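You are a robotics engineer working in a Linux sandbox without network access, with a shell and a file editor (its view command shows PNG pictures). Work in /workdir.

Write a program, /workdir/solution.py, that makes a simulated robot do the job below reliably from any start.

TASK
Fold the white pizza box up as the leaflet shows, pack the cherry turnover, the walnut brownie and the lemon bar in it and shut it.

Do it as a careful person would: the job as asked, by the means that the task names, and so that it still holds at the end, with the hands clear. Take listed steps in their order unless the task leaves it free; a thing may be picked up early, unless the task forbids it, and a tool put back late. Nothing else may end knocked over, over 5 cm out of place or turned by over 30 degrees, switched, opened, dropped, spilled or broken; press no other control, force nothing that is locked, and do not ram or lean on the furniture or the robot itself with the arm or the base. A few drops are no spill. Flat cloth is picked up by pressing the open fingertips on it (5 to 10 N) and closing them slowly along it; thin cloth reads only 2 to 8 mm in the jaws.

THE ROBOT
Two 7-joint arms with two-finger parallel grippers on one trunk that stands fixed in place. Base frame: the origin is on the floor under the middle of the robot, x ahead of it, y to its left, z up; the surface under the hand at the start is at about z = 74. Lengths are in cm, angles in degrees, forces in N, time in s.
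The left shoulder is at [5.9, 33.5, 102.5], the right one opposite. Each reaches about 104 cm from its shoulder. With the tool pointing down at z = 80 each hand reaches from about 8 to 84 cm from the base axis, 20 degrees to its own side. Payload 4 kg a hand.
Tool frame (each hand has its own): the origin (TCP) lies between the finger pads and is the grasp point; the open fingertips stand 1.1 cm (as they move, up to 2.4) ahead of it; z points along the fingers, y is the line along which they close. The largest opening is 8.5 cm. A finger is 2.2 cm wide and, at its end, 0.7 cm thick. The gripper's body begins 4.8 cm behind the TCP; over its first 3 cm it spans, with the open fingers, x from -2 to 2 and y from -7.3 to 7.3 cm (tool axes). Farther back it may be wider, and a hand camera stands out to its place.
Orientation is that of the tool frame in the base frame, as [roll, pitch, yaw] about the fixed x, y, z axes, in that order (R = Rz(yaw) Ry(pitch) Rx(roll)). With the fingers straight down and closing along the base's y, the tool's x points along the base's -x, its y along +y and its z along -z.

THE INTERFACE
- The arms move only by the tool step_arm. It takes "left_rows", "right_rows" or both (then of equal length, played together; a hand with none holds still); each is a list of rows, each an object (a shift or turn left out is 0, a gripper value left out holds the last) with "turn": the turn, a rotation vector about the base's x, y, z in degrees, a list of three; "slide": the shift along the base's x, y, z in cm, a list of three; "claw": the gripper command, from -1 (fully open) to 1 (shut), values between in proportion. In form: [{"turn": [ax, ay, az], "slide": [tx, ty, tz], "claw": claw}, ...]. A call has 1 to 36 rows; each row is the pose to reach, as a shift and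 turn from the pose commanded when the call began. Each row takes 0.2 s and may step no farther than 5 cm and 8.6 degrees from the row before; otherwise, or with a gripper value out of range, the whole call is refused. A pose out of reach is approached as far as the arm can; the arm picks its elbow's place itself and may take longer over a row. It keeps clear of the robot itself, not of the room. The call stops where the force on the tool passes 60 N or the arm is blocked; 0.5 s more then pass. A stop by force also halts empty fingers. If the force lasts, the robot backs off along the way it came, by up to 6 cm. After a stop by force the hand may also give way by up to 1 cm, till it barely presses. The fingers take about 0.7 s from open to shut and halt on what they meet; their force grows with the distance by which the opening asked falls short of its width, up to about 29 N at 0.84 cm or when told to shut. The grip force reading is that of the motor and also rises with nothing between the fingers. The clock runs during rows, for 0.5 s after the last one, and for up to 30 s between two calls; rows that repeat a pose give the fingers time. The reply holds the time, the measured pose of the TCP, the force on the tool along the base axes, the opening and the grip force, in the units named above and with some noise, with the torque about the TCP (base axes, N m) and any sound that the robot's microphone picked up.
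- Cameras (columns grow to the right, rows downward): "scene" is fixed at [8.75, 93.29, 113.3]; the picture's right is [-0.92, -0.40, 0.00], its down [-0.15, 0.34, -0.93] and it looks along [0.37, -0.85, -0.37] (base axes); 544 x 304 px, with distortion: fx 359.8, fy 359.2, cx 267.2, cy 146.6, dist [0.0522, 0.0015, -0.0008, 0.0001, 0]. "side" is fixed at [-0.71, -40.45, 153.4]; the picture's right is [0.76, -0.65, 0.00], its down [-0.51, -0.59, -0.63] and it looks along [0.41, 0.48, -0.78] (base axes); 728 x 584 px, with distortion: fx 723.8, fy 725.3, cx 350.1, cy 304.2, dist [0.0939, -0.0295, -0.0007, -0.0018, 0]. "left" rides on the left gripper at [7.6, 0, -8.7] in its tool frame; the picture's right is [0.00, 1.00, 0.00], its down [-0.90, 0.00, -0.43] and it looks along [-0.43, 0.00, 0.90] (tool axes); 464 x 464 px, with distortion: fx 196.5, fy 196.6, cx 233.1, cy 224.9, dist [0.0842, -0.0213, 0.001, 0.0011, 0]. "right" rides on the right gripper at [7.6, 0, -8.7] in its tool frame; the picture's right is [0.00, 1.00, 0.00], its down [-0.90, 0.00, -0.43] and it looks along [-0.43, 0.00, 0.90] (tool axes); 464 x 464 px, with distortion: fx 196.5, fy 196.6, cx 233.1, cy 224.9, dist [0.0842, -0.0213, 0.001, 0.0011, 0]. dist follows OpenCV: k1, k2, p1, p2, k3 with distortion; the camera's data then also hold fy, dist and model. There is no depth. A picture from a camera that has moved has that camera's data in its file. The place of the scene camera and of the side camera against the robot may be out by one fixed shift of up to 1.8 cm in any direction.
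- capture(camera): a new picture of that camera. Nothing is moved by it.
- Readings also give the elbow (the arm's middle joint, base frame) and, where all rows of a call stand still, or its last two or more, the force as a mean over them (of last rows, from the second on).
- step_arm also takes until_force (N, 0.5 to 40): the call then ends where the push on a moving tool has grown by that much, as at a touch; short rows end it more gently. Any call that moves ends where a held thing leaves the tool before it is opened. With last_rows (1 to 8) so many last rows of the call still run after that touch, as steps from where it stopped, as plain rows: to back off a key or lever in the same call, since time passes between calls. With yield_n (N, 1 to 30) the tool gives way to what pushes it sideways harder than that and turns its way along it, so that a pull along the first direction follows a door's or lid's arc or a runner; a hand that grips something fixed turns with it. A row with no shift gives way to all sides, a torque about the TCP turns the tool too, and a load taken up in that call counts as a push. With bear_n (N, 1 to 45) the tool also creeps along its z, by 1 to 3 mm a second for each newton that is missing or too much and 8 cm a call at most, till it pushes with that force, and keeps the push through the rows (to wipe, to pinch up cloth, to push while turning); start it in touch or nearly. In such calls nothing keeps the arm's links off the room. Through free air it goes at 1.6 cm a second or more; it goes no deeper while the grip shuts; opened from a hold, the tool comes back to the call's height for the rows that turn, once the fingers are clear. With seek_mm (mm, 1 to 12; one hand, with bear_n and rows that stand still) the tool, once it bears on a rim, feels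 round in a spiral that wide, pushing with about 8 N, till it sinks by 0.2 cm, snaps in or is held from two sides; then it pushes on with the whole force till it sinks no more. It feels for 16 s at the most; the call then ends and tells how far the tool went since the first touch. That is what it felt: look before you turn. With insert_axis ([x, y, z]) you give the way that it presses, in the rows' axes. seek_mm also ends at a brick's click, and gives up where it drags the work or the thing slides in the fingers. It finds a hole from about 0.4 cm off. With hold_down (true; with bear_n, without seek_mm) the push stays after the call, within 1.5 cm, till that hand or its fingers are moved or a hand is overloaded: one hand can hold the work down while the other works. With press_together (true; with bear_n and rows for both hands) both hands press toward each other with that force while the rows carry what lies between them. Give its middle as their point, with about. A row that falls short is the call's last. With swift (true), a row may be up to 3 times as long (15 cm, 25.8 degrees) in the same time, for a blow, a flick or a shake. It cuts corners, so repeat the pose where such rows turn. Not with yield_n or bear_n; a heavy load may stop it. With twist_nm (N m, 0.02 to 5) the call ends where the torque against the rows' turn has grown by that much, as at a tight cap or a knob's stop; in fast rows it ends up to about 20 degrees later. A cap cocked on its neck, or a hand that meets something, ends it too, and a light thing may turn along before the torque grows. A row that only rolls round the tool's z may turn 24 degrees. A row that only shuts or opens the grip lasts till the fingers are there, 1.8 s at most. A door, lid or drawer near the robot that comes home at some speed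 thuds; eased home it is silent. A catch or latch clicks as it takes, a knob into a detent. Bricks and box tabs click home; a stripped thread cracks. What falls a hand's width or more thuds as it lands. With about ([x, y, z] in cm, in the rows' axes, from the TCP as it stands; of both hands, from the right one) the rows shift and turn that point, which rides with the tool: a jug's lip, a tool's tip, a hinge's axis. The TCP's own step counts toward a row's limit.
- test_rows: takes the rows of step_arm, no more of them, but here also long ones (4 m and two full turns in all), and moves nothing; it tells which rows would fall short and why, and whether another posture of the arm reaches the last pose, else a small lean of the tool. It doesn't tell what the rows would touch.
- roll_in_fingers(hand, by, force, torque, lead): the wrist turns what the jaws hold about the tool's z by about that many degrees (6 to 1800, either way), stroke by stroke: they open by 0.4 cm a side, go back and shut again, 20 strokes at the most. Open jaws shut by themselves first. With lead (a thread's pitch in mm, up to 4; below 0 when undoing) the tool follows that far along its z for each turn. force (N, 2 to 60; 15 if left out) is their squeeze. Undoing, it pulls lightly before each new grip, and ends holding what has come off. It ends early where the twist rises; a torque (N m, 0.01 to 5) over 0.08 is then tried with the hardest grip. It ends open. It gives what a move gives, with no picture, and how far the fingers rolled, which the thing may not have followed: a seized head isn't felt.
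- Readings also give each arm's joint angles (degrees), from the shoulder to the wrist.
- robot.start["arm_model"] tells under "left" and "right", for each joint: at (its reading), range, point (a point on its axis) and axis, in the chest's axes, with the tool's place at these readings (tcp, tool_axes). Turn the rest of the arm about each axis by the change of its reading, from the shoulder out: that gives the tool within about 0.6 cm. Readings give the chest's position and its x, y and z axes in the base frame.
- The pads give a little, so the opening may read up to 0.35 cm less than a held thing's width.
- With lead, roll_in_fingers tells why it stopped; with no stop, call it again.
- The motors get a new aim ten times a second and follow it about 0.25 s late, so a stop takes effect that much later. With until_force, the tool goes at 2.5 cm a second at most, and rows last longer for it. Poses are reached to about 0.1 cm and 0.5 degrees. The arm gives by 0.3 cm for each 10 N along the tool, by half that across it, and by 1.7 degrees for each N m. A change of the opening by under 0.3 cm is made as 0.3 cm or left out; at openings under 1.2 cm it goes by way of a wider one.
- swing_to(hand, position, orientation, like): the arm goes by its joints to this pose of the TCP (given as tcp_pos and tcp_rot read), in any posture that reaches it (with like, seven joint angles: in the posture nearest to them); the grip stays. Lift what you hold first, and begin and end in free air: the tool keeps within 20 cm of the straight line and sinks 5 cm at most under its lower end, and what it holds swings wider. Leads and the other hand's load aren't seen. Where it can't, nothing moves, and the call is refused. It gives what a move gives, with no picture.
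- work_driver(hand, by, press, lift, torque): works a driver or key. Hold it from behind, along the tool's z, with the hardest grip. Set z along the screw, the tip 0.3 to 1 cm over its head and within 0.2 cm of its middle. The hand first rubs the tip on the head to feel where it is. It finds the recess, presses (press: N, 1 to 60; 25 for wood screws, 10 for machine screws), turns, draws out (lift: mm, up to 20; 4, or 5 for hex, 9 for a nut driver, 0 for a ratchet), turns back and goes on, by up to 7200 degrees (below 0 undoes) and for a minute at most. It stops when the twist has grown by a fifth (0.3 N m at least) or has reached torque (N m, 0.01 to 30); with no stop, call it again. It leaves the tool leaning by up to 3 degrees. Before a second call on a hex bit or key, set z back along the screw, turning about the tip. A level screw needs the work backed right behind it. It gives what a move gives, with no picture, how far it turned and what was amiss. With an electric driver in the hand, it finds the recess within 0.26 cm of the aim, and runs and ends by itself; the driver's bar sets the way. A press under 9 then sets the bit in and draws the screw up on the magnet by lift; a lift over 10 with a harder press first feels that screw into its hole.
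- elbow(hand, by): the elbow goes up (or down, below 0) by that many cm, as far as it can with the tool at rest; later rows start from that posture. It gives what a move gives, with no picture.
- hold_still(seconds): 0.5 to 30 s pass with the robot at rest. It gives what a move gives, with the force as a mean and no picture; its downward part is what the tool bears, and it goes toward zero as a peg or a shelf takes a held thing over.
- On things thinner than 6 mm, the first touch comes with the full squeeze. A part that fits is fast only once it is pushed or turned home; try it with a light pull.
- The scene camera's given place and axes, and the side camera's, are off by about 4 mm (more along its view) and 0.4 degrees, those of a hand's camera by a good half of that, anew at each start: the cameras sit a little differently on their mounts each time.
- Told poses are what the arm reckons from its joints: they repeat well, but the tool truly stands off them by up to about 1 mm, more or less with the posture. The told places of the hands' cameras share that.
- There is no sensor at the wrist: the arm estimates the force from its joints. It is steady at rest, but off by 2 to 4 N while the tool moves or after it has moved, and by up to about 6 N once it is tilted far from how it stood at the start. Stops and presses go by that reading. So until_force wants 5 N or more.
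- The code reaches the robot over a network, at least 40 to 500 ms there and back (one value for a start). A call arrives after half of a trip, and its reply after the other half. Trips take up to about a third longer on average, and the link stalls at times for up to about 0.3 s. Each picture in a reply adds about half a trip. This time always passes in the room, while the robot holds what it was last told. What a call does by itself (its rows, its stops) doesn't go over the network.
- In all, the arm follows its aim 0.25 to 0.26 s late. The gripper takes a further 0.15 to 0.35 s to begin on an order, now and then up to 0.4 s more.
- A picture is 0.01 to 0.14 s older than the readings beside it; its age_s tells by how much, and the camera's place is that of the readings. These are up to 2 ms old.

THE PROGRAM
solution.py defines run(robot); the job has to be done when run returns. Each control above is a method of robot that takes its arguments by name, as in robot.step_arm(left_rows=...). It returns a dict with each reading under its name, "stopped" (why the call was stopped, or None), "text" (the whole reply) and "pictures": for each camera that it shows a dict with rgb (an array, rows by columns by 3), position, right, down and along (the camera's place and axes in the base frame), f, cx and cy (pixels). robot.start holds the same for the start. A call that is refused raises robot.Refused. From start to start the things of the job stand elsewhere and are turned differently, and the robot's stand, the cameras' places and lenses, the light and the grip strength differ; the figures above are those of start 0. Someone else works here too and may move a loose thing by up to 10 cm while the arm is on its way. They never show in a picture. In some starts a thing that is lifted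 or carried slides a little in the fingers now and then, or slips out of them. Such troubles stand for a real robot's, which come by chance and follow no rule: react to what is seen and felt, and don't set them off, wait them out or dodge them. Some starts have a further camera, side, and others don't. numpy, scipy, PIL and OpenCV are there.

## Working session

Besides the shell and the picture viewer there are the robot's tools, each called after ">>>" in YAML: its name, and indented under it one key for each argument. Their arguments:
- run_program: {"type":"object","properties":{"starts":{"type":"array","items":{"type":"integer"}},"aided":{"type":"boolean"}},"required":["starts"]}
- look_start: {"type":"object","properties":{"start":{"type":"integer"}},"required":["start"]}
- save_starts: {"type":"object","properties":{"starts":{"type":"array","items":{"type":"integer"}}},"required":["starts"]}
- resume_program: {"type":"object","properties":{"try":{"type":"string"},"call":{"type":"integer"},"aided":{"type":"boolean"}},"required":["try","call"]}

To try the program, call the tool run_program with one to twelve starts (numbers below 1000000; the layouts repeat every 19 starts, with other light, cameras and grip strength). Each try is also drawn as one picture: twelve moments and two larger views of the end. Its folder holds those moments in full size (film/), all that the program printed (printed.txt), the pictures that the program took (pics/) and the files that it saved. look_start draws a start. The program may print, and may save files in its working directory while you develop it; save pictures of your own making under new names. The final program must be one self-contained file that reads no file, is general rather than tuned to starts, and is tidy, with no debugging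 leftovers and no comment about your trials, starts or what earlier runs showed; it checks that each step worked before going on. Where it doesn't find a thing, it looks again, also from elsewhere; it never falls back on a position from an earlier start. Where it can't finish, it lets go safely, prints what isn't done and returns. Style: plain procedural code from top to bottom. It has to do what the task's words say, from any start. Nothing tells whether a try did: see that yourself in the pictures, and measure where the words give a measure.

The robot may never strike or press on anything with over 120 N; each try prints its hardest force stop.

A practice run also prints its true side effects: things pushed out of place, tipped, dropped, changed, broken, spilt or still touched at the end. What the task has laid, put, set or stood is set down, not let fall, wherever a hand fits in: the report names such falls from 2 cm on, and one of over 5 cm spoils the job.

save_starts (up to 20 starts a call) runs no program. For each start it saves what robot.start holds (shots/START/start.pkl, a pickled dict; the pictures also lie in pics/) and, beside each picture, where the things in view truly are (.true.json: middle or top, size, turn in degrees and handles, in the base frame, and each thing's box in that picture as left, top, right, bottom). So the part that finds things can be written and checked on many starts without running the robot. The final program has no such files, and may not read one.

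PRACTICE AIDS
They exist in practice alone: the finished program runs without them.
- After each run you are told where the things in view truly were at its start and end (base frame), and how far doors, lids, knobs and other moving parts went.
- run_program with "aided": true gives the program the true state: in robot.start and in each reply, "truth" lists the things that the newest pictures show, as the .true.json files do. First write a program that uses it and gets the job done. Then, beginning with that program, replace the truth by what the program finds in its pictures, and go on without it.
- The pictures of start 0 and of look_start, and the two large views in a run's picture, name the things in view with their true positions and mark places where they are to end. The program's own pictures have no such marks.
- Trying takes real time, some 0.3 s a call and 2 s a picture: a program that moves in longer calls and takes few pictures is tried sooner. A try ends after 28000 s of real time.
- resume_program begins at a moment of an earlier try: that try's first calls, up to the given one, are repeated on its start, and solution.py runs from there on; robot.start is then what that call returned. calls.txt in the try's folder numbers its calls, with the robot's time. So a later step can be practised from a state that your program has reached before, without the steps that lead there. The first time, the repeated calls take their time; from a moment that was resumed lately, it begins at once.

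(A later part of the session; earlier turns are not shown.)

View /workdir/runs/047_start208/film.png

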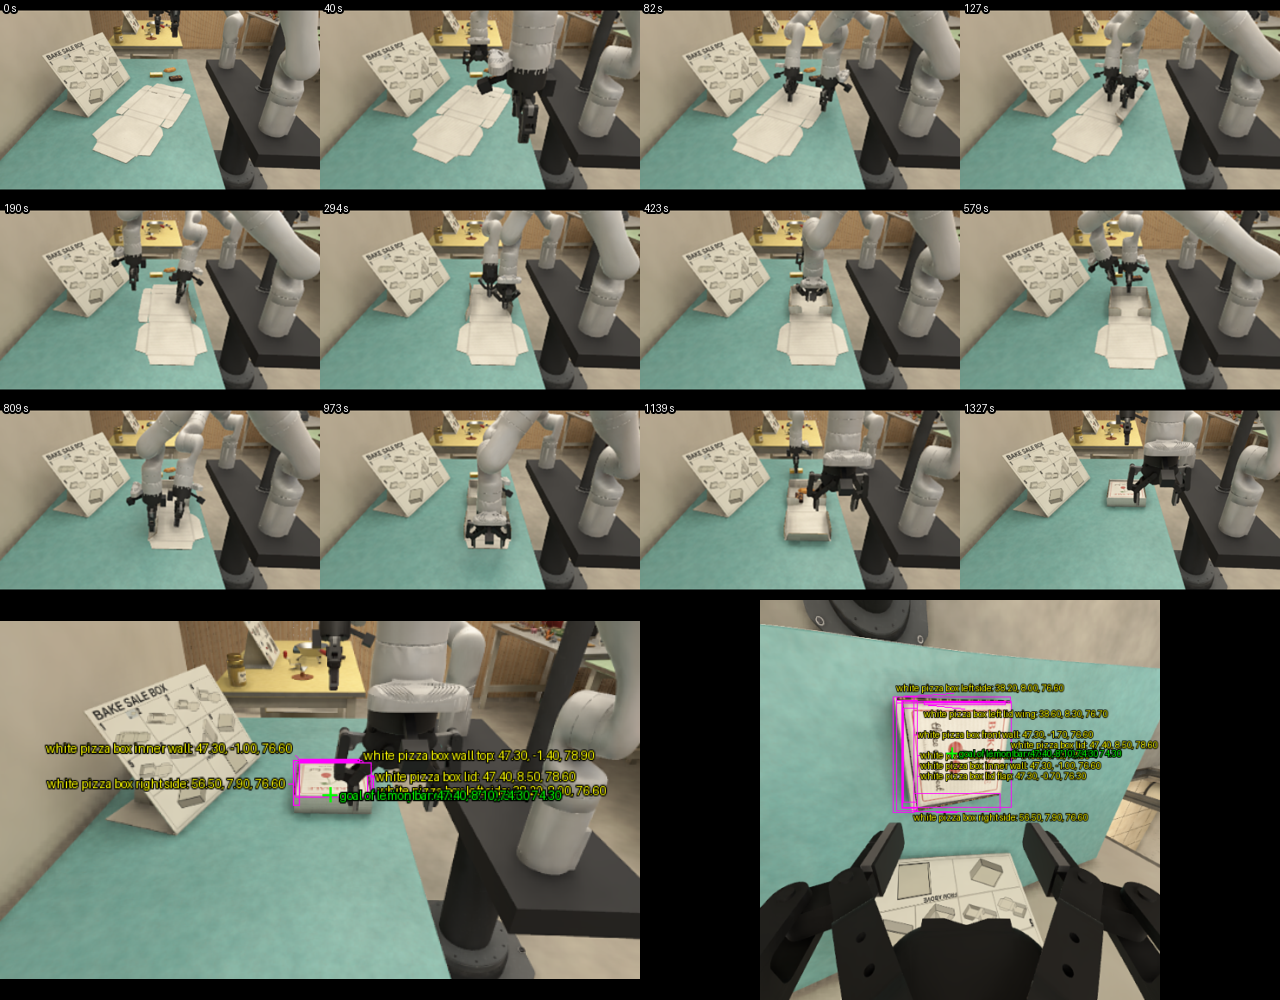

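>>> run_program:
  starts: [210,211,212,213,214,215,216,217,218]
  aided: false

```text
start 210: the program ran to its end; ended at 1472 s after 583 calls; force stops 0; side effects: none; picture: runs/048_start210/film.png
truly, at the start (base frame, cm): white pizza box middle [34.6, 7.1, 74.1], turned 7.0 degrees; cherry turnover middle [38.0, -21.1, 75.0], turned 106.0 degrees; white pizza box inside top [34.6, 7.3, 74.3], turned 7.0 degrees; walnut brownie middle [61.3, -6.0, 74.9], turned 180.0 degrees; lemon bar middle [48.1, -19.4, 75.0], turned -24.0 degrees; box leaflet middle [67.7, 21.9, 87.3], turned -87.0 degrees; white pizza box right back ear middle [44.7, 20.4, 74.1], turned to 0.0 degrees (shut 90.0, open 0.0); white pizza box right side middle [46.1, 8.5, 74.1], turned to 0.0 degrees (shut 90.0, open 0.0); white pizza box back wall middle [33.2, 19.1, 74.1], turned to -0.0 degrees (shut 90.0, open 0.0); white pizza box right lid wing middle [42.3, 32.2, 74.1], turned to 0.0 degrees (shut 90.0, open 0.0); white pizza box right front ear middle [47.5, -3.7, 74.1], turned to -0.0 degrees (shut 90.0, open 0.0); white pizza box lid middle [31.8, 30.6, 74.1], turned to 0.0 degrees (shut 90.0, open 0.0); white pizza box front wall middle [36.0, -4.9, 74.1], turned to -0.0 degrees (shut 90.0, open 0.0); white pizza box wall top middle [36.4, -7.6, 74.1], turned to -0.0 degrees (shut 90.0, open 0.0); white pizza box inner wall middle [36.7, -10.3, 74.1], turned to 0.0 degrees (shut 90.0, open 0.0); white pizza box left back ear middle [21.7, 17.7, 74.1], turned to 0.0 degrees (shut 90.0, open 0.0)
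truly, at the end (base frame, cm): white pizza box middle [40.6, 6.8, 74.1], turned 3.0 degrees; cherry turnover middle [41.0, 3.0, 75.3], turned -177.0 degrees; white pizza box inside top [40.6, 7.0, 74.3], turned 3.0 degrees; walnut brownie middle [43.8, 10.2, 75.2], turned 94.0 degrees; lemon bar middle [37.0, 10.0, 75.3], turned -86.0 degrees; white pizza box lid flap middle [39.3, 27.6, 94.3], turned to 82.6 degrees (shut 90.0, open 0.0); white pizza box lid middle [39.5, 24.7, 85.1], turned to 21.6 degrees (shut 90.0, open 0.0); white pizza box right lid wing middle [48.4, 23.8, 86.3], turned to 87.5 degrees (shut 90.0, open 0.0); white pizza box wall top middle [41.2, -2.5, 79.0], turned to 86.1 degrees (shut 90.0, open 0.0); white pizza box front wall middle [41.2, -2.8, 76.6], turned to 89.4 degrees (shut 90.0, open 0.0); white pizza box left lid wing middle [30.9, 22.7, 86.3], turned to 88.9 degrees (shut 90.0, open 0.0); white pizza box inner wall middle [41.2, -2.1, 76.6], turned to 93.0 degrees (shut 90.0, open 0.0); white pizza box left front ear middle [34.9, -2.9, 76.6], turned to 89.6 degrees (shut 90.0, open 0.0); white pizza box right front ear middle [47.4, -2.1, 76.6], turned to 89.6 degrees (shut 90.0, open 0.0); white pizza box back wall middle [39.9, 18.3, 75.7], turned to 38.9 degrees (shut 90.0, open 0.0); white pizza box left side middle [31.5, 6.3, 76.6], turned to 89.6 degrees (shut 90.0, open 0.0)
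truly, parts that move: white pizza box right back ear turns from 90 (shut) to 0 (open) degrees: 0 at the start, -61.5 to 161 on the way, 95.3 at the end; white pizza box right side turns from 90 (shut) to 0 (open) degrees: 0 at the start, 0 to 155.4 on the way, 89.8 at the end; white pizza box back wall turns from 90 (shut) to 0 (open) degrees: -0 at the start, -1.6 to 90.7 on the way, 38.9 at the end; white pizza box right lid wing turns from 90 (shut) to 0 (open) degrees: 0 at the start, 0 to 146.7 on the way, 87.5 at the end; white pizza box right front ear turns from 90 (shut) to 0 (open) degrees: -0 at the start, -61.5 to 142.3 on the way, 89.6 at the end; white pizza box lid turns from 90 (shut) to 0 (open) degrees: 0 at the start, -0.7 to 47.5 on the way, 21.6 at the end; white pizza box front wall turns from 90 (shut) to 0 (open) degrees: -0 at the start, -0 to 90.7 on the way, 89.4 at the end; white pizza box wall top turns from 90 (shut) to 0 (open) degrees: -0 at the start, -0 to 97.8 on the way, 86.1 at the end
While shutting the lid: the right hand could not go on (out of reach).
While shutting the lid: the right hand could not go on (out of reach).
While shutting the lid: the right hand could not go on (out of reach).
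While shutting the lid: the right hand could not go on (out of reach).
While shutting the lid: the right hand could not go on (out of reach).
While shutting the lid: the right hand could not go on (out of reach).
Not done: shutting the lid.

start 211: the program ran to its end; ended at 1383 s after 537 calls; force stops 0; side effects: none; picture: runs/048_start211/film.png
truly, at the start (base frame, cm): white pizza box middle [58.9, 25.8, 74.1], turned 25.0 degrees; cherry turnover middle [41.6, -15.9, 75.0], turned -150.0 degrees; white pizza box inside top [58.8, 26.0, 74.3], turned 25.0 degrees; walnut brownie middle [54.9, -23.3, 74.9], turned -125.0 degrees; lemon bar middle [56.2, -2.3, 75.0], turned 88.0 degrees; white pizza box left back ear middle [43.3, 31.9, 74.1], turned to 0.0 degrees (shut 90.0, open 0.0); white pizza box left side middle [48.4, 21.0, 74.1], turned to 0.0 degrees (shut 90.0, open 0.0); white pizza box back wall middle [53.8, 36.8, 74.1], turned to -0.0 degrees (shut 90.0, open 0.0); white pizza box left lid wing middle [39.2, 43.1, 74.1], turned to 0.0 degrees (shut 90.0, open 0.0); white pizza box left front ear middle [53.5, 9.9, 74.1], turned to -0.0 degrees (shut 90.0, open 0.0); white pizza box lid middle [48.9, 47.3, 74.1], turned to 0.0 degrees (shut 90.0, open 0.0); white pizza box front wall middle [63.9, 14.9, 74.1], turned to -0.0 degrees (shut 90.0, open 0.0); white pizza box right back ear middle [64.3, 41.6, 74.1], turned to 0.0 degrees (shut 90.0, open 0.0); white pizza box right side middle [69.4, 30.7, 74.1], turned to 0.0 degrees (shut 90.0, open 0.0); white pizza box wall top middle [65.1, 12.4, 74.1], turned to -0.0 degrees (shut 90.0, open 0.0); white pizza box inner wall middle [66.2, 10.0, 74.1], turned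 to 0.0 degrees (shut 90.0, open 0.0)
truly, at the end (base frame, cm): white pizza box middle [46.0, 8.1, 74.1], turned 0.0 degrees; cherry turnover middle [45.9, 4.1, 75.3], turned 179.0 degrees; white pizza box inside top [46.0, 8.2, 74.3], turned 0.0 degrees; walnut brownie middle [49.4, 11.4, 75.2], turned -90.0 degrees; lemon bar middle [42.6, 11.4, 75.3], turned 89.0 degrees; white pizza box wall top middle [46.0, -1.3, 78.9], turned to 92.0 degrees (shut 90.0, open 0.0); white pizza box lid middle [46.0, 8.7, 78.6], turned to 92.9 degrees (shut 90.0, open 0.0); white pizza box inner wall middle [46.0, -0.9, 76.6], turned to 87.1 degrees (shut 90.0, open 0.0); white pizza box front wall middle [46.0, -1.6, 76.6], turned to 89.4 degrees (shut 90.0, open 0.0); white pizza box lid flap middle [46.0, -0.5, 76.3], turned to 87.1 degrees (shut 90.0, open 0.0); white pizza box left front ear middle [39.7, -1.2, 76.6], turned to 89.6 degrees (shut 90.0, open 0.0); white pizza box right front ear middle [52.2, -1.3, 76.6], turned to 89.6 degrees (shut 90.0, open 0.0); white pizza box left lid wing middle [37.3, 8.4, 76.7], turned to 87.8 degrees (shut 90.0, open 0.0); white pizza box right lid wing middle [54.8, 8.3, 76.7], turned to 87.8 degrees (shut 90.0, open 0.0); white pizza box left side middle [36.9, 8.1, 76.6], turned to 89.6 degrees (shut 90.0, open 0.0); white pizza box right side middle [55.2, 8.0, 76.6], turned to 89.8 degrees (shut 90.0, open 0.0)
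truly, parts that move: white pizza box left back ear turns from 90 (shut) to 0 (open) degrees: 0 at the start, -29 to 158.4 on the way, 93.4 at the end; white pizza box left side turns from 90 (shut) to 0 (open) degrees: 0 at the start, 0 to 147 on the way, 89.6 at the end; white pizza box back wall turns from 90 (shut) to 0 (open) degrees: -0 at the start, -1 to 90.6 on the way, 89.1 at the end; white pizza box left lid wing turns from 90 (shut) to 0 (open) degrees: 0 at the start, 0 to 146.6 on the way, 87.8 at the end; white pizza box left front ear turns from 90 (shut) to 0 (open) degrees: -0 at the start, -29.1 to 140.3 on the way, 89.6 at the end; white pizza box lid turns from 90 (shut) to 0 (open) degrees: 0 at the start, -0.7 to 92.9 on the way, 92.9 at the end; white pizza box front wall turns from 90 (shut) to 0 (open) degrees: -0 at the start, -0 to 91 on the way, 89.4 at the end; white pizza box right back ear turns from 90 (shut) to 0 (open) degrees: 0 at the start, -51.8 to 160 on the way, 94.6 at the end
While locking the front wall: the front wall's tabs have not caught.
The box is folded, packed and shut.

start 212: the program ran to its end; ended at 1156 s after 458 calls; force stops 0; side effects: none; picture: runs/048_start212/film.png
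truly, at the start (base frame, cm): white pizza box middle [41.6, 13.9, 74.1], turned 6.0 degrees; cherry turnover middle [30.9, -23.0, 75.0], turned 134.0 degrees; white pizza box inside top [41.6, 14.1, 74.3], turned 6.0 degrees; walnut brownie middle [45.5, -13.6, 74.9], turned -98.0 degrees; lemon bar middle [55.2, -12.8, 75.0], turned -123.0 degrees; white pizza box right side middle [53.1, 15.0, 74.1], turned to 0.0 degrees (shut 90.0, open 0.0); white pizza box right back ear middle [52.0, 27.0, 74.1], turned to 0.0 degrees (shut 90.0, open 0.0); white pizza box back wall middle [40.5, 25.9, 74.1], turned to -0.0 degrees (shut 90.0, open 0.0); white pizza box right front ear middle [54.3, 2.8, 74.1], turned to -0.0 degrees (shut 90.0, open 0.0); white pizza box front wall middle [42.8, 1.9, 74.1], turned to -0.0 degrees (shut 90.0, open 0.0); white pizza box right lid wing middle [49.8, 38.8, 74.1], turned to 0.0 degrees (shut 90.0, open 0.0); box leaflet middle [78.4, 8.9, 87.3], turned -81.0 degrees; white pizza box lid middle [39.3, 37.4, 74.1], turned to 0.0 degrees (shut 90.0, open 0.0); white pizza box left side middle [30.1, 12.8, 74.1], turned to 0.0 degrees (shut 90.0, open 0.0); white pizza box wall top middle [43.1, -0.8, 74.1], turned to -0.0 degrees (shut 90.0, open 0.0); white pizza box inner wall middle [43.3, -3.5, 74.1], turned to 0.0 degrees (shut 90.0, open 0.0)
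truly, at the end (base frame, cm): white pizza box middle [47.0, 7.3, 74.1], turned 0.0 degrees; cherry turnover middle [46.8, 3.2, 75.3], turned 179.0 degrees; white pizza box inside top [47.0, 7.5, 74.3], turned 0.0 degrees; walnut brownie middle [50.4, 10.6, 75.2], turned -90.0 degrees; lemon bar middle [43.6, 10.8, 75.3], turned -90.0 degrees; white pizza box wall top middle [47.0, -2.1, 78.9], turned to 92.1 degrees (shut 90.0, open 0.0); white pizza box lid middle [47.0, 7.9, 78.9], turned to 92.5 degrees (shut 90.0, open 0.0); white pizza box lid flap middle [47.0, -1.3, 76.8], turned to 87.3 degrees (shut 90.0, open 0.0); white pizza box inner wall middle [47.0, -1.7, 76.6], turned to 87.1 degrees (shut 90.0, open 0.0); white pizza box front wall middle [47.0, -2.4, 76.6], turned to 89.4 degrees (shut 90.0, open 0.0); white pizza box left front ear middle [40.7, -2.0, 76.6], turned to 89.6 degrees (shut 90.0, open 0.0); white pizza box right front ear middle [53.2, -2.1, 76.5], turned to 89.6 degrees (shut 90.0, open 0.0); white pizza box left lid wing middle [38.3, 7.7, 77.0], turned to 88.6 degrees (shut 90.0, open 0.0); white pizza box right lid wing middle [55.8, 7.6, 77.0], turned to 87.9 degrees (shut 90.0, open 0.0); white pizza box left side middle [37.9, 7.3, 76.6], turned to 89.6 degrees (shut 90.0, open 0.0); white pizza box right side middle [56.2, 7.2, 76.6], turned to 90.1 degrees (shut 90.0, open 0.0)
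truly, parts that move: white pizza box right side turns from 90 (shut) to 0 (open) degrees: 0 at the start, 0 to 152.8 on the way, 90.1 at the end; white pizza box right back ear turns from 90 (shut) to 0 (open) degrees: 0 at the start, -52.5 to 160.9 on the way, 95 at the end; white pizza box back wall turns from 90 (shut) to 0 (open) degrees: -0 at the start, -1.6 to 90.7 on the way, 88 at the end; white pizza box right front ear turns from 90 (shut) to 0 (open) degrees: -0 at the start, -52.5 to 141.6 on the way, 89.6 at the end; white pizza box front wall turns from 90 (shut) to 0 (open) degrees: -0 at the start, -0 to 90.9 on the way, 89.4 at the end; white pizza box right lid wing turns from 90 (shut) to 0 (open) degrees: 0 at the start, 0 to 145.8 on the way, 87.9 at the end; white pizza box lid turns from 90 (shut) to 0 (open) degrees: 0 at the start, -0.7 to 92.8 on the way, 92.5 at the end; white pizza box left side turns from 90 (shut) to 0 (open) degrees: 0 at the start, 0 to 146.7 on the way, 89.6 at the end
The box is folded, packed and shut.

start 213: the program ran to its end; ended at 1190 s after 470 calls; force stops 0; side effects: none; picture: runs/048_start213/film.png
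truly, at the start (base frame, cm): white pizza box middle [50.2, 8.8, 74.1], turned 9.0 degrees; cherry turnover middle [58.8, -22.2, 75.0], turned 87.0 degrees; white pizza box inside top [50.2, 9.0, 74.3], turned 9.0 degrees; walnut brownie middle [32.9, -33.4, 74.9], turned 89.0 degrees; lemon bar middle [41.3, -23.5, 75.0], turned -123.0 degrees; white pizza box left side middle [38.8, 6.9, 74.1], turned to 0.0 degrees (shut 90.0, open 0.0); white pizza box back wall middle [48.3, 20.7, 74.1], turned to -0.0 degrees (shut 90.0, open 0.0); white pizza box left back ear middle [36.9, 18.8, 74.1], turned to 0.0 degrees (shut 90.0, open 0.0); white pizza box front wall middle [52.1, -3.1, 74.1], turned to -0.0 degrees (shut 90.0, open 0.0); white pizza box left front ear middle [40.8, -5.1, 74.1], turned to -0.0 degrees (shut 90.0, open 0.0); white pizza box wall top middle [52.6, -5.8, 74.1], turned to -0.0 degrees (shut 90.0, open 0.0); white pizza box right side middle [61.6, 10.6, 74.1], turned to 0.0 degrees (shut 90.0, open 0.0); white pizza box inner wall middle [53.0, -8.5, 74.1], turned to 0.0 degrees (shut 90.0, open 0.0); white pizza box right back ear middle [59.7, 22.5, 74.1], turned to 0.0 degrees (shut 90.0, open 0.0); white pizza box right front ear middle [63.6, -1.4, 74.1], turned to -0.0 degrees (shut 90.0, open 0.0); box leaflet middle [76.5, 15.7, 87.3], turned -86.0 degrees
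truly, at the end (base frame, cm): white pizza box middle [47.3, 7.5, 74.1], turned 0.0 degrees; cherry turnover middle [46.9, 3.8, 75.3], turned 0.0 degrees; white pizza box inside top [47.3, 7.7, 74.3], turned 0.0 degrees; walnut brownie middle [50.6, 10.9, 75.2], turned 90.0 degrees; lemon bar middle [43.9, 11.1, 75.3], turned -91.0 degrees; white pizza box wall top middle [47.2, -1.8, 78.9], turned to 92.2 degrees (shut 90.0, open 0.0); white pizza box lid middle [47.3, 8.2, 79.0], turned to 92.1 degrees (shut 90.0, open 0.0); white pizza box lid flap middle [47.2, -1.0, 77.0], turned to 87.6 degrees (shut 90.0, open 0.0); white pizza box inner wall middle [47.2, -1.4, 76.6], turned to 86.9 degrees (shut 90.0, open 0.0); white pizza box front wall middle [47.2, -2.1, 76.6], turned to 89.4 degrees (shut 90.0, open 0.0); white pizza box right front ear middle [53.4, -1.8, 76.5], turned to 89.6 degrees (shut 90.0, open 0.0); white pizza box left front ear middle [41.0, -1.8, 76.5], turned to 89.6 degrees (shut 90.0, open 0.0); white pizza box right lid wing middle [56.0, 7.8, 77.1], turned to 88.0 degrees (shut 90.0, open 0.0); white pizza box left lid wing middle [38.5, 7.9, 77.1], turned to 88.0 degrees (shut 90.0, open 0.0); white pizza box right side middle [56.4, 7.5, 76.6], turned to 90.3 degrees (shut 90.0, open 0.0); white pizza box left side middle [38.1, 7.6, 76.6], turned to 90.0 degrees (shut 90.0, open 0.0)
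truly, parts that move: white pizza box left side turns from 90 (shut) to 0 (open) degrees: 0 at the start, 0 to 149.2 on the way, 90 at the end; white pizza box back wall turns from 90 (shut) to 0 (open) degrees: -0 at the start, -1 to 90.7 on the way, 87.8 at the end; white pizza box left back ear turns from 90 (shut) to 0 (open) degrees: 0 at the start, -38.9 to 159.6 on the way, 94.7 at the end; white pizza box front wall turns from 90 (shut) to 0 (open) degrees: -0 at the start, -0 to 90.7 on the way, 89.4 at the end; white pizza box left front ear turns from 90 (shut) to 0 (open) degrees: -0 at the start, -39 to 141.2 on the way, 89.6 at the end; white pizza box wall top turns from 90 (shut) to 0 (open) degrees: -0 at the start, -0 to 97.5 on the way, 92.2 at the end; white pizza box right side turns from 90 (shut) to 0 (open) degrees: 0 at the start, 0 to 153.9 on the way, 90.3 at the end; white pizza box inner wall turns from 90 (shut) to 0 (open) degrees: 0 at the start, 0 to 100.3 on the way, 86.9 at the end
While packing the lemon bar: the pastry has slipped out of the fingers.
The box is folded, packed and shut.

start 214: the program ran to its end; ended at 1271 s after 469 calls; force stops 0; side effects: none; picture: runs/048_start214/film.png
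truly, at the start (base frame, cm): white pizza box middle [49.4, 17.8, 74.1], turned -16.0 degrees; cherry turnover middle [60.3, -2.6, 75.0], turned -10.0 degrees; white pizza box inside top [49.4, 18.0, 74.3], turned -16.0 degrees; walnut brownie middle [69.4, -12.1, 74.9], turned 168.0 degrees; lemon bar middle [42.9, -8.3, 75.0], turned -20.0 degrees; white pizza box lid middle [55.9, 40.5, 74.1], turned to 0.0 degrees (shut 90.0, open 0.0); white pizza box back wall middle [52.7, 29.4, 74.1], turned to -0.0 degrees (shut 90.0, open 0.0); white pizza box right lid wing middle [66.2, 37.9, 74.1], turned to 0.0 degrees (shut 90.0, open 0.0); white pizza box left lid wing middle [45.8, 43.8, 74.1], turned to 0.0 degrees (shut 90.0, open 0.0); white pizza box right back ear middle [63.8, 26.2, 74.1], turned to 0.0 degrees (shut 90.0, open 0.0); white pizza box lid flap middle [59.0, 51.2, 74.1], turned to 0.0 degrees (shut 90.0, open 0.0); white pizza box left back ear middle [41.6, 32.6, 74.1], turned to 0.0 degrees (shut 90.0, open 0.0); white pizza box right side middle [60.5, 14.6, 74.1], turned to 0.0 degrees (shut 90.0, open 0.0); white pizza box left side middle [38.2, 21.0, 74.1], turned to 0.0 degrees (shut 90.0, open 0.0); white pizza box inner wall middle [44.5, 1.0, 74.1], turned to 0.0 degrees (shut 90.0, open 0.0); white pizza box wall top middle [45.2, 3.6, 74.1], turned to -0.0 degrees (shut 90.0, open 0.0)
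truly, at the end (base frame, cm): white pizza box middle [46.1, 8.0, 74.1], turned -1.0 degrees; cherry turnover middle [46.0, 3.9, 75.3], turned -2.0 degrees; white pizza box inside top [46.1, 8.1, 74.3], turned -1.0 degrees; walnut brownie middle [49.6, 11.2, 75.2], turned 89.0 degrees; lemon bar middle [42.9, 11.5, 75.3], turned -92.0 degrees; white pizza box wall top middle [46.0, -1.4, 79.0], turned to 90.2 degrees (shut 90.0, open 0.0); white pizza box lid middle [46.1, 8.5, 78.6], turned to 92.2 degrees (shut 90.0, open 0.0); white pizza box inner wall middle [46.0, -1.0, 76.6], turned to 89.0 degrees (shut 90.0, open 0.0); white pizza box front wall middle [46.0, -1.7, 76.6], turned to 89.4 degrees (shut 90.0, open 0.0); white pizza box lid flap middle [46.0, -0.7, 76.3], turned to 88.0 degrees (shut 90.0, open 0.0); white pizza box left front ear middle [39.7, -1.3, 76.6], turned to 89.6 degrees (shut 90.0, open 0.0); white pizza box right front ear middle [52.2, -1.5, 76.6], turned to 89.6 degrees (shut 90.0, open 0.0); white pizza box left lid wing middle [37.4, 8.3, 76.7], turned to 87.8 degrees (shut 90.0, open 0.0); white pizza box right lid wing middle [54.9, 8.1, 76.7], turned to 87.8 degrees (shut 90.0, open 0.0); white pizza box left side middle [37.0, 8.1, 76.6], turned to 89.6 degrees (shut 90.0, open 0.0); white pizza box right side middle [55.3, 7.8, 76.6], turned to 89.6 degrees (shut 90.0, open 0.0)
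truly, parts that move: white pizza box lid turns from 90 (shut) to 0 (open) degrees: 0 at the start, -0.7 to 92.2 on the way, 92.2 at the end; white pizza box back wall turns from 90 (shut) to 0 (open) degrees: -0 at the start, -1.3 to 90.7 on the way, 89.9 at the end; white pizza box right lid wing turns from 90 (shut) to 0 (open) degrees: 0 at the start, 0 to 143.4 on the way, 87.8 at the end; white pizza box left lid wing turns from 90 (shut) to 0 (open) degrees: 0 at the start, 0 to 144.7 on the way, 87.8 at the end; white pizza box right back ear turns from 90 (shut) to 0 (open) degrees: 0 at the start, -34.1 to 159.9 on the way, 94.5 at the end; white pizza box lid flap turns from 90 (shut) to 0 (open) degrees: 0 at the start, 0 to 135.1 on the way, 88 at the end; white pizza box left back ear turns from 90 (shut) to 0 (open) degrees: 0 at the start, -27.9 to 158.4 on the way, 94 at the end; white pizza box right side turns from 90 (shut) to 0 (open) degrees: 0 at the start, 0 to 148.1 on the way, 89.6 at the end
The box is folded, packed and shut.

start 215: the program ran to its end; ended at 1362 s after 510 calls; force stops 0; side effects: none; picture: runs/048_start215/film.png
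truly, at the start (base frame, cm): white pizza box middle [47.6, 16.9, 74.1], turned -14.0 degrees; cherry turnover middle [43.2, -26.2, 75.0], turned -92.0 degrees; white pizza box inside top [47.7, 17.0, 74.3], turned -14.0 degrees; walnut brownie middle [42.9, -16.7, 74.9], turned 158.0 degrees; lemon bar middle [63.7, -9.9, 75.0], turned -116.0 degrees; white pizza box front wall middle [44.8, 5.2, 74.1], turned to -0.0 degrees (shut 90.0, open 0.0); white pizza box wall top middle [44.1, 2.5, 74.1], turned to -0.0 degrees (shut 90.0, open 0.0); white pizza box inner wall middle [43.5, -0.1, 74.1], turned to 0.0 degrees (shut 90.0, open 0.0); white pizza box left front ear middle [33.5, 7.8, 74.1], turned to -0.0 degrees (shut 90.0, open 0.0); white pizza box left side middle [36.4, 19.6, 74.1], turned to 0.0 degrees (shut 90.0, open 0.0); white pizza box right front ear middle [55.9, 2.2, 74.1], turned to -0.0 degrees (shut 90.0, open 0.0); white pizza box right side middle [58.9, 14.1, 74.1], turned to 0.0 degrees (shut 90.0, open 0.0); white pizza box back wall middle [50.5, 28.6, 74.1], turned to -0.0 degrees (shut 90.0, open 0.0); white pizza box left back ear middle [39.3, 31.3, 74.1], turned to 0.0 degrees (shut 90.0, open 0.0); white pizza box right back ear middle [61.7, 25.8, 74.1], turned to 0.0 degrees (shut 90.0, open 0.0)
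truly, at the end (base frame, cm): white pizza box middle [47.4, 7.7, 74.1], turned 0.0 degrees; cherry turnover middle [47.3, 3.7, 75.3], turned 180.0 degrees; white pizza box inside top [47.4, 7.8, 74.3], turned 0.0 degrees; walnut brownie middle [50.9, 11.0, 75.2], turned 90.0 degrees; lemon bar middle [44.0, 11.1, 75.3], turned -91.0 degrees; white pizza box wall top middle [47.3, -1.7, 78.9], turned to 92.0 degrees (shut 90.0, open 0.0); white pizza box lid middle [47.4, 8.2, 78.6], turned to 92.4 degrees (shut 90.0, open 0.0); white pizza box inner wall middle [47.4, -1.3, 76.6], turned to 87.2 degrees (shut 90.0, open 0.0); white pizza box front wall middle [47.3, -2.0, 76.6], turned to 89.4 degrees (shut 90.0, open 0.0); white pizza box lid flap middle [47.4, -0.9, 76.3], turned to 87.7 degrees (shut 90.0, open 0.0); white pizza box left front ear middle [41.1, -1.6, 76.6], turned to 89.6 degrees (shut 90.0, open 0.0); white pizza box right front ear middle [53.6, -1.7, 76.6], turned to 89.6 degrees (shut 90.0, open 0.0); white pizza box left lid wing middle [38.7, 8.0, 76.7], turned to 87.8 degrees (shut 90.0, open 0.0); white pizza box right lid wing middle [56.2, 7.9, 76.7], turned to 87.8 degrees (shut 90.0, open 0.0); white pizza box left side middle [38.3, 7.7, 76.6], turned to 89.6 degrees (shut 90.0, open 0.0); white pizza box right side middle [56.6, 7.6, 76.6], turned to 90.0 degrees (shut 90.0, open 0.0)
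truly, parts that move: white pizza box front wall turns from 90 (shut) to 0 (open) degrees: -0 at the start, -0 to 90.7 on the way, 89.4 at the end; white pizza box wall top turns from 90 (shut) to 0 (open) degrees: -0 at the start, -0 to 98.3 on the way, 92 at the end; white pizza box inner wall turns from 90 (shut) to 0 (open) degrees: 0 at the start, 0 to 108.9 on the way, 87.2 at the end; white pizza box left front ear turns from 90 (shut) to 0 (open) degrees: -0 at the start, -34.4 to 140.5 on the way, 89.6 at the end; white pizza box left side turns from 90 (shut) to 0 (open) degrees: 0 at the start, 0 to 148.1 on the way, 89.6 at the end; white pizza box right front ear turns from 90 (shut) to 0 (open) degrees: -0 at the start, -56.9 to 142.6 on the way, 89.6 at the end; white pizza box right side turns from 90 (shut) to 0 (open) degrees: 0 at the start, 0 to 154 on the way, 90 at the end; white pizza box back wall turns from 90 (shut) to 0 (open) degrees: -0 at the start, -0.8 to 90.7 on the way, 89.6 at the end
While locking the front wall: the front wall's tabs have not caught.
The box is folded, packed and shut.

start 216: the program ran to its end; ended at 1103 s after 445 calls; force stops 0; side effects: none; picture: runs/048_start216/film.png
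truly, at the start (base frame, cm): white pizza box middle [58.0, 19.6, 74.1], turned 17.0 degrees; cherry turnover middle [51.0, -17.2, 75.0], turned 29.0 degrees; white pizza box inside top [57.9, 19.8, 74.3], turned 17.0 degrees; walnut brownie middle [68.2, -24.4, 74.9], turned 85.0 degrees; lemon bar middle [58.8, -7.1, 75.0], turned 150.0 degrees; white pizza box left side middle [46.9, 16.2, 74.1], turned to 0.0 degrees (shut 90.0, open 0.0); white pizza box left back ear middle [43.4, 27.7, 74.1], turned to 0.0 degrees (shut 90.0, open 0.0); white pizza box back wall middle [54.4, 31.2, 74.1], turned to -0.0 degrees (shut 90.0, open 0.0); white pizza box left front ear middle [50.5, 4.5, 74.1], turned to -0.0 degrees (shut 90.0, open 0.0); white pizza box front wall middle [61.5, 8.1, 74.1], turned to -0.0 degrees (shut 90.0, open 0.0); white pizza box right side middle [69.0, 23.0, 74.1], turned to 0.0 degrees (shut 90.0, open 0.0); white pizza box wall top middle [62.3, 5.5, 74.1], turned to -0.0 degrees (shut 90.0, open 0.0); white pizza box left lid wing middle [40.8, 39.4, 74.1], turned to 0.0 degrees (shut 90.0, open 0.0); white pizza box right back ear middle [65.5, 34.5, 74.1], turned to 0.0 degrees (shut 90.0, open 0.0); white pizza box lid middle [51.0, 42.2, 74.1], turned to 0.0 degrees (shut 90.0, open 0.0); white pizza box inner wall middle [63.1, 2.9, 74.1], turned to 0.0 degrees (shut 90.0, open 0.0)
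truly, at the end (base frame, cm): white pizza box middle [47.9, 11.8, 74.1], turned 1.0 degrees; cherry turnover middle [47.9, 7.6, 75.3], turned 1.0 degrees; white pizza box inside top [47.9, 12.0, 74.3], turned 1.0 degrees; walnut brownie middle [51.1, 15.2, 75.2], turned 92.0 degrees; lemon bar middle [44.4, 15.1, 75.3], turned 92.0 degrees; white pizza box wall top middle [48.0, 2.5, 79.0], turned to 90.3 degrees (shut 90.0, open 0.0); white pizza box lid middle [47.9, 12.3, 78.6], turned to 91.8 degrees (shut 90.0, open 0.0); white pizza box inner wall middle [48.0, 2.9, 76.6], turned to 88.8 degrees (shut 90.0, open 0.0); white pizza box front wall middle [48.0, 2.1, 76.6], turned to 89.4 degrees (shut 90.0, open 0.0); white pizza box lid flap middle [48.0, 3.2, 76.3], turned to 88.5 degrees (shut 90.0, open 0.0); white pizza box left front ear middle [41.8, 2.4, 76.6], turned to 89.6 degrees (shut 90.0, open 0.0); white pizza box right front ear middle [54.3, 2.6, 76.6], turned to 89.6 degrees (shut 90.0, open 0.0); white pizza box left lid wing middle [39.1, 11.9, 76.7], turned to 88.9 degrees (shut 90.0, open 0.0); white pizza box right lid wing middle [56.6, 12.2, 76.7], turned to 87.8 degrees (shut 90.0, open 0.0); white pizza box left side middle [38.7, 11.7, 76.6], turned to 89.7 degrees (shut 90.0, open 0.0); white pizza box right side middle [57.0, 12.0, 76.6], turned to 89.5 degrees (shut 90.0, open 0.0)
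truly, parts that move: white pizza box left side turns from 90 (shut) to 0 (open) degrees: 0 at the start, 0 to 151.1 on the way, 89.7 at the end; white pizza box left back ear turns from 90 (shut) to 0 (open) degrees: 0 at the start, -46.7 to 160.3 on the way, 95 at the end; white pizza box back wall turns from 90 (shut) to 0 (open) degrees: -0 at the start, -1.2 to 90.6 on the way, 90.3 at the end; white pizza box left front ear turns from 90 (shut) to 0 (open) degrees: -0 at the start, -46.7 to 138.3 on the way, 89.6 at the end; white pizza box front wall turns from 90 (shut) to 0 (open) degrees: -0 at the start, -0 to 91.1 on the way, 89.4 at the end; white pizza box right side turns from 90 (shut) to 0 (open) degrees: 0 at the start, 0 to 146.7 on the way, 89.5 at the end; white pizza box wall top turns from 90 (shut) to 0 (open) degrees: -0 at the start, -0 to 94.4 on the way, 90.3 at the end; white pizza box left lid wing turns from 90 (shut) to 0 (open) degrees: 0 at the start, 0 to 149 on the way, 88.9 at the end
The box is folded, packed and shut.

start 217: the program ran to its end; ended at 1171 s after 472 calls; force stops 0; side effects: none; picture: runs/048_start217/film.png
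truly, at the start (base frame, cm): white pizza box middle [45.9, 19.8, 74.1], turned 3.0 degrees; cherry turnover middle [38.0, -10.9, 75.0], turned 78.0 degrees; white pizza box inside top [45.9, 20.0, 74.3], turned 3.0 degrees; walnut brownie middle [53.4, -29.7, 74.9], turned -81.0 degrees; lemon bar middle [59.6, -14.4, 75.0], turned 163.0 degrees; white pizza box right side middle [57.4, 20.5, 74.1], turned to 0.0 degrees (shut 90.0, open 0.0); white pizza box back wall middle [45.2, 31.9, 74.1], turned to -0.0 degrees (shut 90.0, open 0.0); white pizza box right back ear middle [56.8, 32.5, 74.1], turned to 0.0 degrees (shut 90.0, open 0.0); white pizza box front wall middle [46.6, 7.8, 74.1], turned to -0.0 degrees (shut 90.0, open 0.0); white pizza box right front ear middle [58.1, 8.2, 74.1], turned to -0.0 degrees (shut 90.0, open 0.0); white pizza box left side middle [34.3, 19.2, 74.1], turned to 0.0 degrees (shut 90.0, open 0.0); white pizza box wall top middle [46.7, 5.0, 74.1], turned to -0.0 degrees (shut 90.0, open 0.0); box leaflet middle [77.1, 21.3, 87.3], turned -79.0 degrees; white pizza box left back ear middle [33.7, 31.2, 74.1], turned to 0.0 degrees (shut 90.0, open 0.0); white pizza box inner wall middle [46.8, 2.3, 74.1], turned to 0.0 degrees (shut 90.0, open 0.0); white pizza box left front ear middle [35.0, 7.0, 74.1], turned to -0.0 degrees (shut 90.0, open 0.0)
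truly, at the end (base frame, cm): white pizza box middle [46.2, 7.9, 74.1], turned 0.0 degrees; cherry turnover middle [45.9, 3.9, 75.3], turned 0.0 degrees; white pizza box inside top [46.2, 8.1, 74.3], turned 0.0 degrees; walnut brownie middle [49.5, 11.2, 75.2], turned -90.0 degrees; lemon bar middle [42.8, 11.2, 75.3], turned 90.0 degrees; white pizza box wall top middle [46.1, -1.5, 79.0], turned to 88.6 degrees (shut 90.0, open 0.0); white pizza box lid middle [46.2, 8.4, 78.6], turned to 92.3 degrees (shut 90.0, open 0.0); white pizza box inner wall middle [46.1, -1.1, 76.6], turned to 90.6 degrees (shut 90.0, open 0.0); white pizza box front wall middle [46.1, -1.8, 76.6], turned to 89.4 degrees (shut 90.0, open 0.0); white pizza box lid flap middle [46.1, -0.7, 76.3], turned to 87.8 degrees (shut 90.0, open 0.0); white pizza box left front ear middle [39.9, -1.4, 76.6], turned to 89.6 degrees (shut 90.0, open 0.0); white pizza box right front ear middle [52.4, -1.5, 76.6], turned to 89.6 degrees (shut 90.0, open 0.0); white pizza box left lid wing middle [37.4, 8.2, 76.7], turned to 87.8 degrees (shut 90.0, open 0.0); white pizza box right lid wing middle [54.9, 8.1, 76.7], turned to 87.8 degrees (shut 90.0, open 0.0); white pizza box left side middle [37.0, 7.9, 76.6], turned to 89.6 degrees (shut 90.0, open 0.0); white pizza box right side middle [55.3, 7.9, 76.6], turned to 89.6 degrees (shut 90.0, open 0.0)
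truly, parts that move: white pizza box right side turns from 90 (shut) to 0 (open) degrees: 0 at the start, 0 to 151.5 on the way, 89.6 at the end; white pizza box back wall turns from 90 (shut) to 0 (open) degrees: -0 at the start, -1 to 90.6 on the way, 89.7 at the end; white pizza box right back ear turns from 90 (shut) to 0 (open) degrees: 0 at the start, -47.9 to 158.5 on the way, 93.3 at the end; white pizza box front wall turns from 90 (shut) to 0 (open) degrees: -0 at the start, -0 to 91.1 on the way, 89.4 at the end; white pizza box right front ear turns from 90 (shut) to 0 (open) degrees: -0 at the start, -48 to 140.3 on the way, 89.6 at the end; white pizza box left side turns from 90 (shut) to 0 (open) degrees: 0 at the start, 0 to 147.9 on the way, 89.6 at the end; white pizza box wall top turns from 90 (shut) to 0 (open) degrees: -0 at the start, -0 to 92.9 on the way, 88.6 at the end; white pizza box left back ear turns from 90 (shut) to 0 (open) degrees: 0 at the start, -33.5 to 159.2 on the way, 93.8 at the end
The box is folded, packed and shut.

start 218: the program ran to its end; ended at 1175 s after 425 calls; force stops 0; side effects: none; picture: runs/048_start218/film.png
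truly, at the start (base frame, cm): white pizza box middle [52.4, 17.1, 74.1], turned 15.0 degrees; cherry turnover middle [66.7, -23.5, 75.0], turned -1.0 degrees; white pizza box inside top [52.4, 17.3, 74.3], turned 15.0 degrees; walnut brownie middle [46.2, -25.2, 74.9], turned 27.0 degrees; lemon bar middle [66.5, -32.0, 75.0], turned -47.0 degrees; white pizza box back wall middle [49.3, 28.8, 74.1], turned to -0.0 degrees (shut 90.0, open 0.0); white pizza box left side middle [41.2, 14.1, 74.1], turned to 0.0 degrees (shut 90.0, open 0.0); white pizza box left back ear middle [38.1, 25.7, 74.1], turned to 0.0 degrees (shut 90.0, open 0.0); white pizza box right side middle [63.6, 20.1, 74.1], turned to 0.0 degrees (shut 90.0, open 0.0); white pizza box right back ear middle [60.4, 31.7, 74.1], turned to 0.0 degrees (shut 90.0, open 0.0); white pizza box front wall middle [55.6, 5.5, 74.1], turned to -0.0 degrees (shut 90.0, open 0.0); white pizza box lid middle [46.3, 40.0, 74.1], turned to -0.0 degrees (shut 90.0, open 0.0); white pizza box wall top middle [56.3, 2.8, 74.1], turned to -0.0 degrees (shut 90.0, open 0.0); white pizza box left front ear middle [44.4, 2.3, 74.1], turned to -0.0 degrees (shut 90.0, open 0.0); white pizza box right front ear middle [66.8, 8.3, 74.1], turned to -0.0 degrees (shut 90.0, open 0.0); white pizza box left lid wing middle [36.0, 37.5, 74.1], turned to 0.0 degrees (shut 90.0, open 0.0)
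truly, at the end (base frame, cm): white pizza box middle [48.3, 8.1, 74.1], turned -1.0 degrees; cherry turnover middle [47.8, 4.2, 75.3], turned -1.0 degrees; white pizza box inside top [48.3, 8.3, 74.3], turned -1.0 degrees; walnut brownie middle [51.7, 11.3, 75.2], turned 89.0 degrees; lemon bar middle [44.9, 11.7, 75.3], turned -91.0 degrees; white pizza box wall top middle [48.2, -1.3, 79.0], turned to 87.0 degrees (shut 90.0, open 0.0); white pizza box lid middle [48.3, 8.6, 78.6], turned to 92.8 degrees (shut 90.0, open 0.0); white pizza box inner wall middle [48.2, -0.9, 76.6], turned to 92.1 degrees (shut 90.0, open 0.0); white pizza box front wall middle [48.2, -1.6, 76.6], turned to 89.4 degrees (shut 90.0, open 0.0); white pizza box lid flap middle [48.2, -0.5, 76.3], turned to 87.3 degrees (shut 90.0, open 0.0); white pizza box left front ear middle [41.9, -1.2, 76.6], turned to 89.6 degrees (shut 90.0, open 0.0); white pizza box right front ear middle [54.4, -1.3, 76.6], turned to 89.6 degrees (shut 90.0, open 0.0); white pizza box left lid wing middle [39.5, 8.5, 76.7], turned to 87.8 degrees (shut 90.0, open 0.0); white pizza box right lid wing middle [57.1, 8.3, 76.7], turned to 87.8 degrees (shut 90.0, open 0.0); white pizza box left side middle [39.1, 8.2, 76.6], turned to 89.6 degrees (shut 90.0, open 0.0); white pizza box right side middle [57.5, 8.0, 76.6], turned to 89.6 degrees (shut 90.0, open 0.0)
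truly, parts that move: white pizza box back wall turns from 90 (shut) to 0 (open) degrees: -0 at the start, -0.7 to 90.6 on the way, 89.3 at the end; white pizza box left side turns from 90 (shut) to 0 (open) degrees: 0 at the start, 0 to 146.7 on the way, 89.6 at the end; white pizza box left back ear turns from 90 (shut) to 0 (open) degrees: 0 at the start, -27.9 to 159.8 on the way, 94.9 at the end; white pizza box right side turns from 90 (shut) to 0 (open) degrees: 0 at the start, 0 to 146.7 on the way, 89.6 at the end; white pizza box right back ear turns from 90 (shut) to 0 (open) degrees: 0 at the start, -27.9 to 157.3 on the way, 92.6 at the end; white pizza box front wall turns from 90 (shut) to 0 (open) degrees: -0 at the start, -0 to 91.4 on the way, 89.4 at the end; white pizza box lid turns from 90 (shut) to 0 (open) degrees: -0 at the start, -0.7 to 92.8 on the way, 92.8 at the end; white pizza box wall top turns from 90 (shut) to 0 (open) degrees: -0 at the start, -0 to 91.8 on the way, 87 at the end
The box is folded, packed and shut.
```

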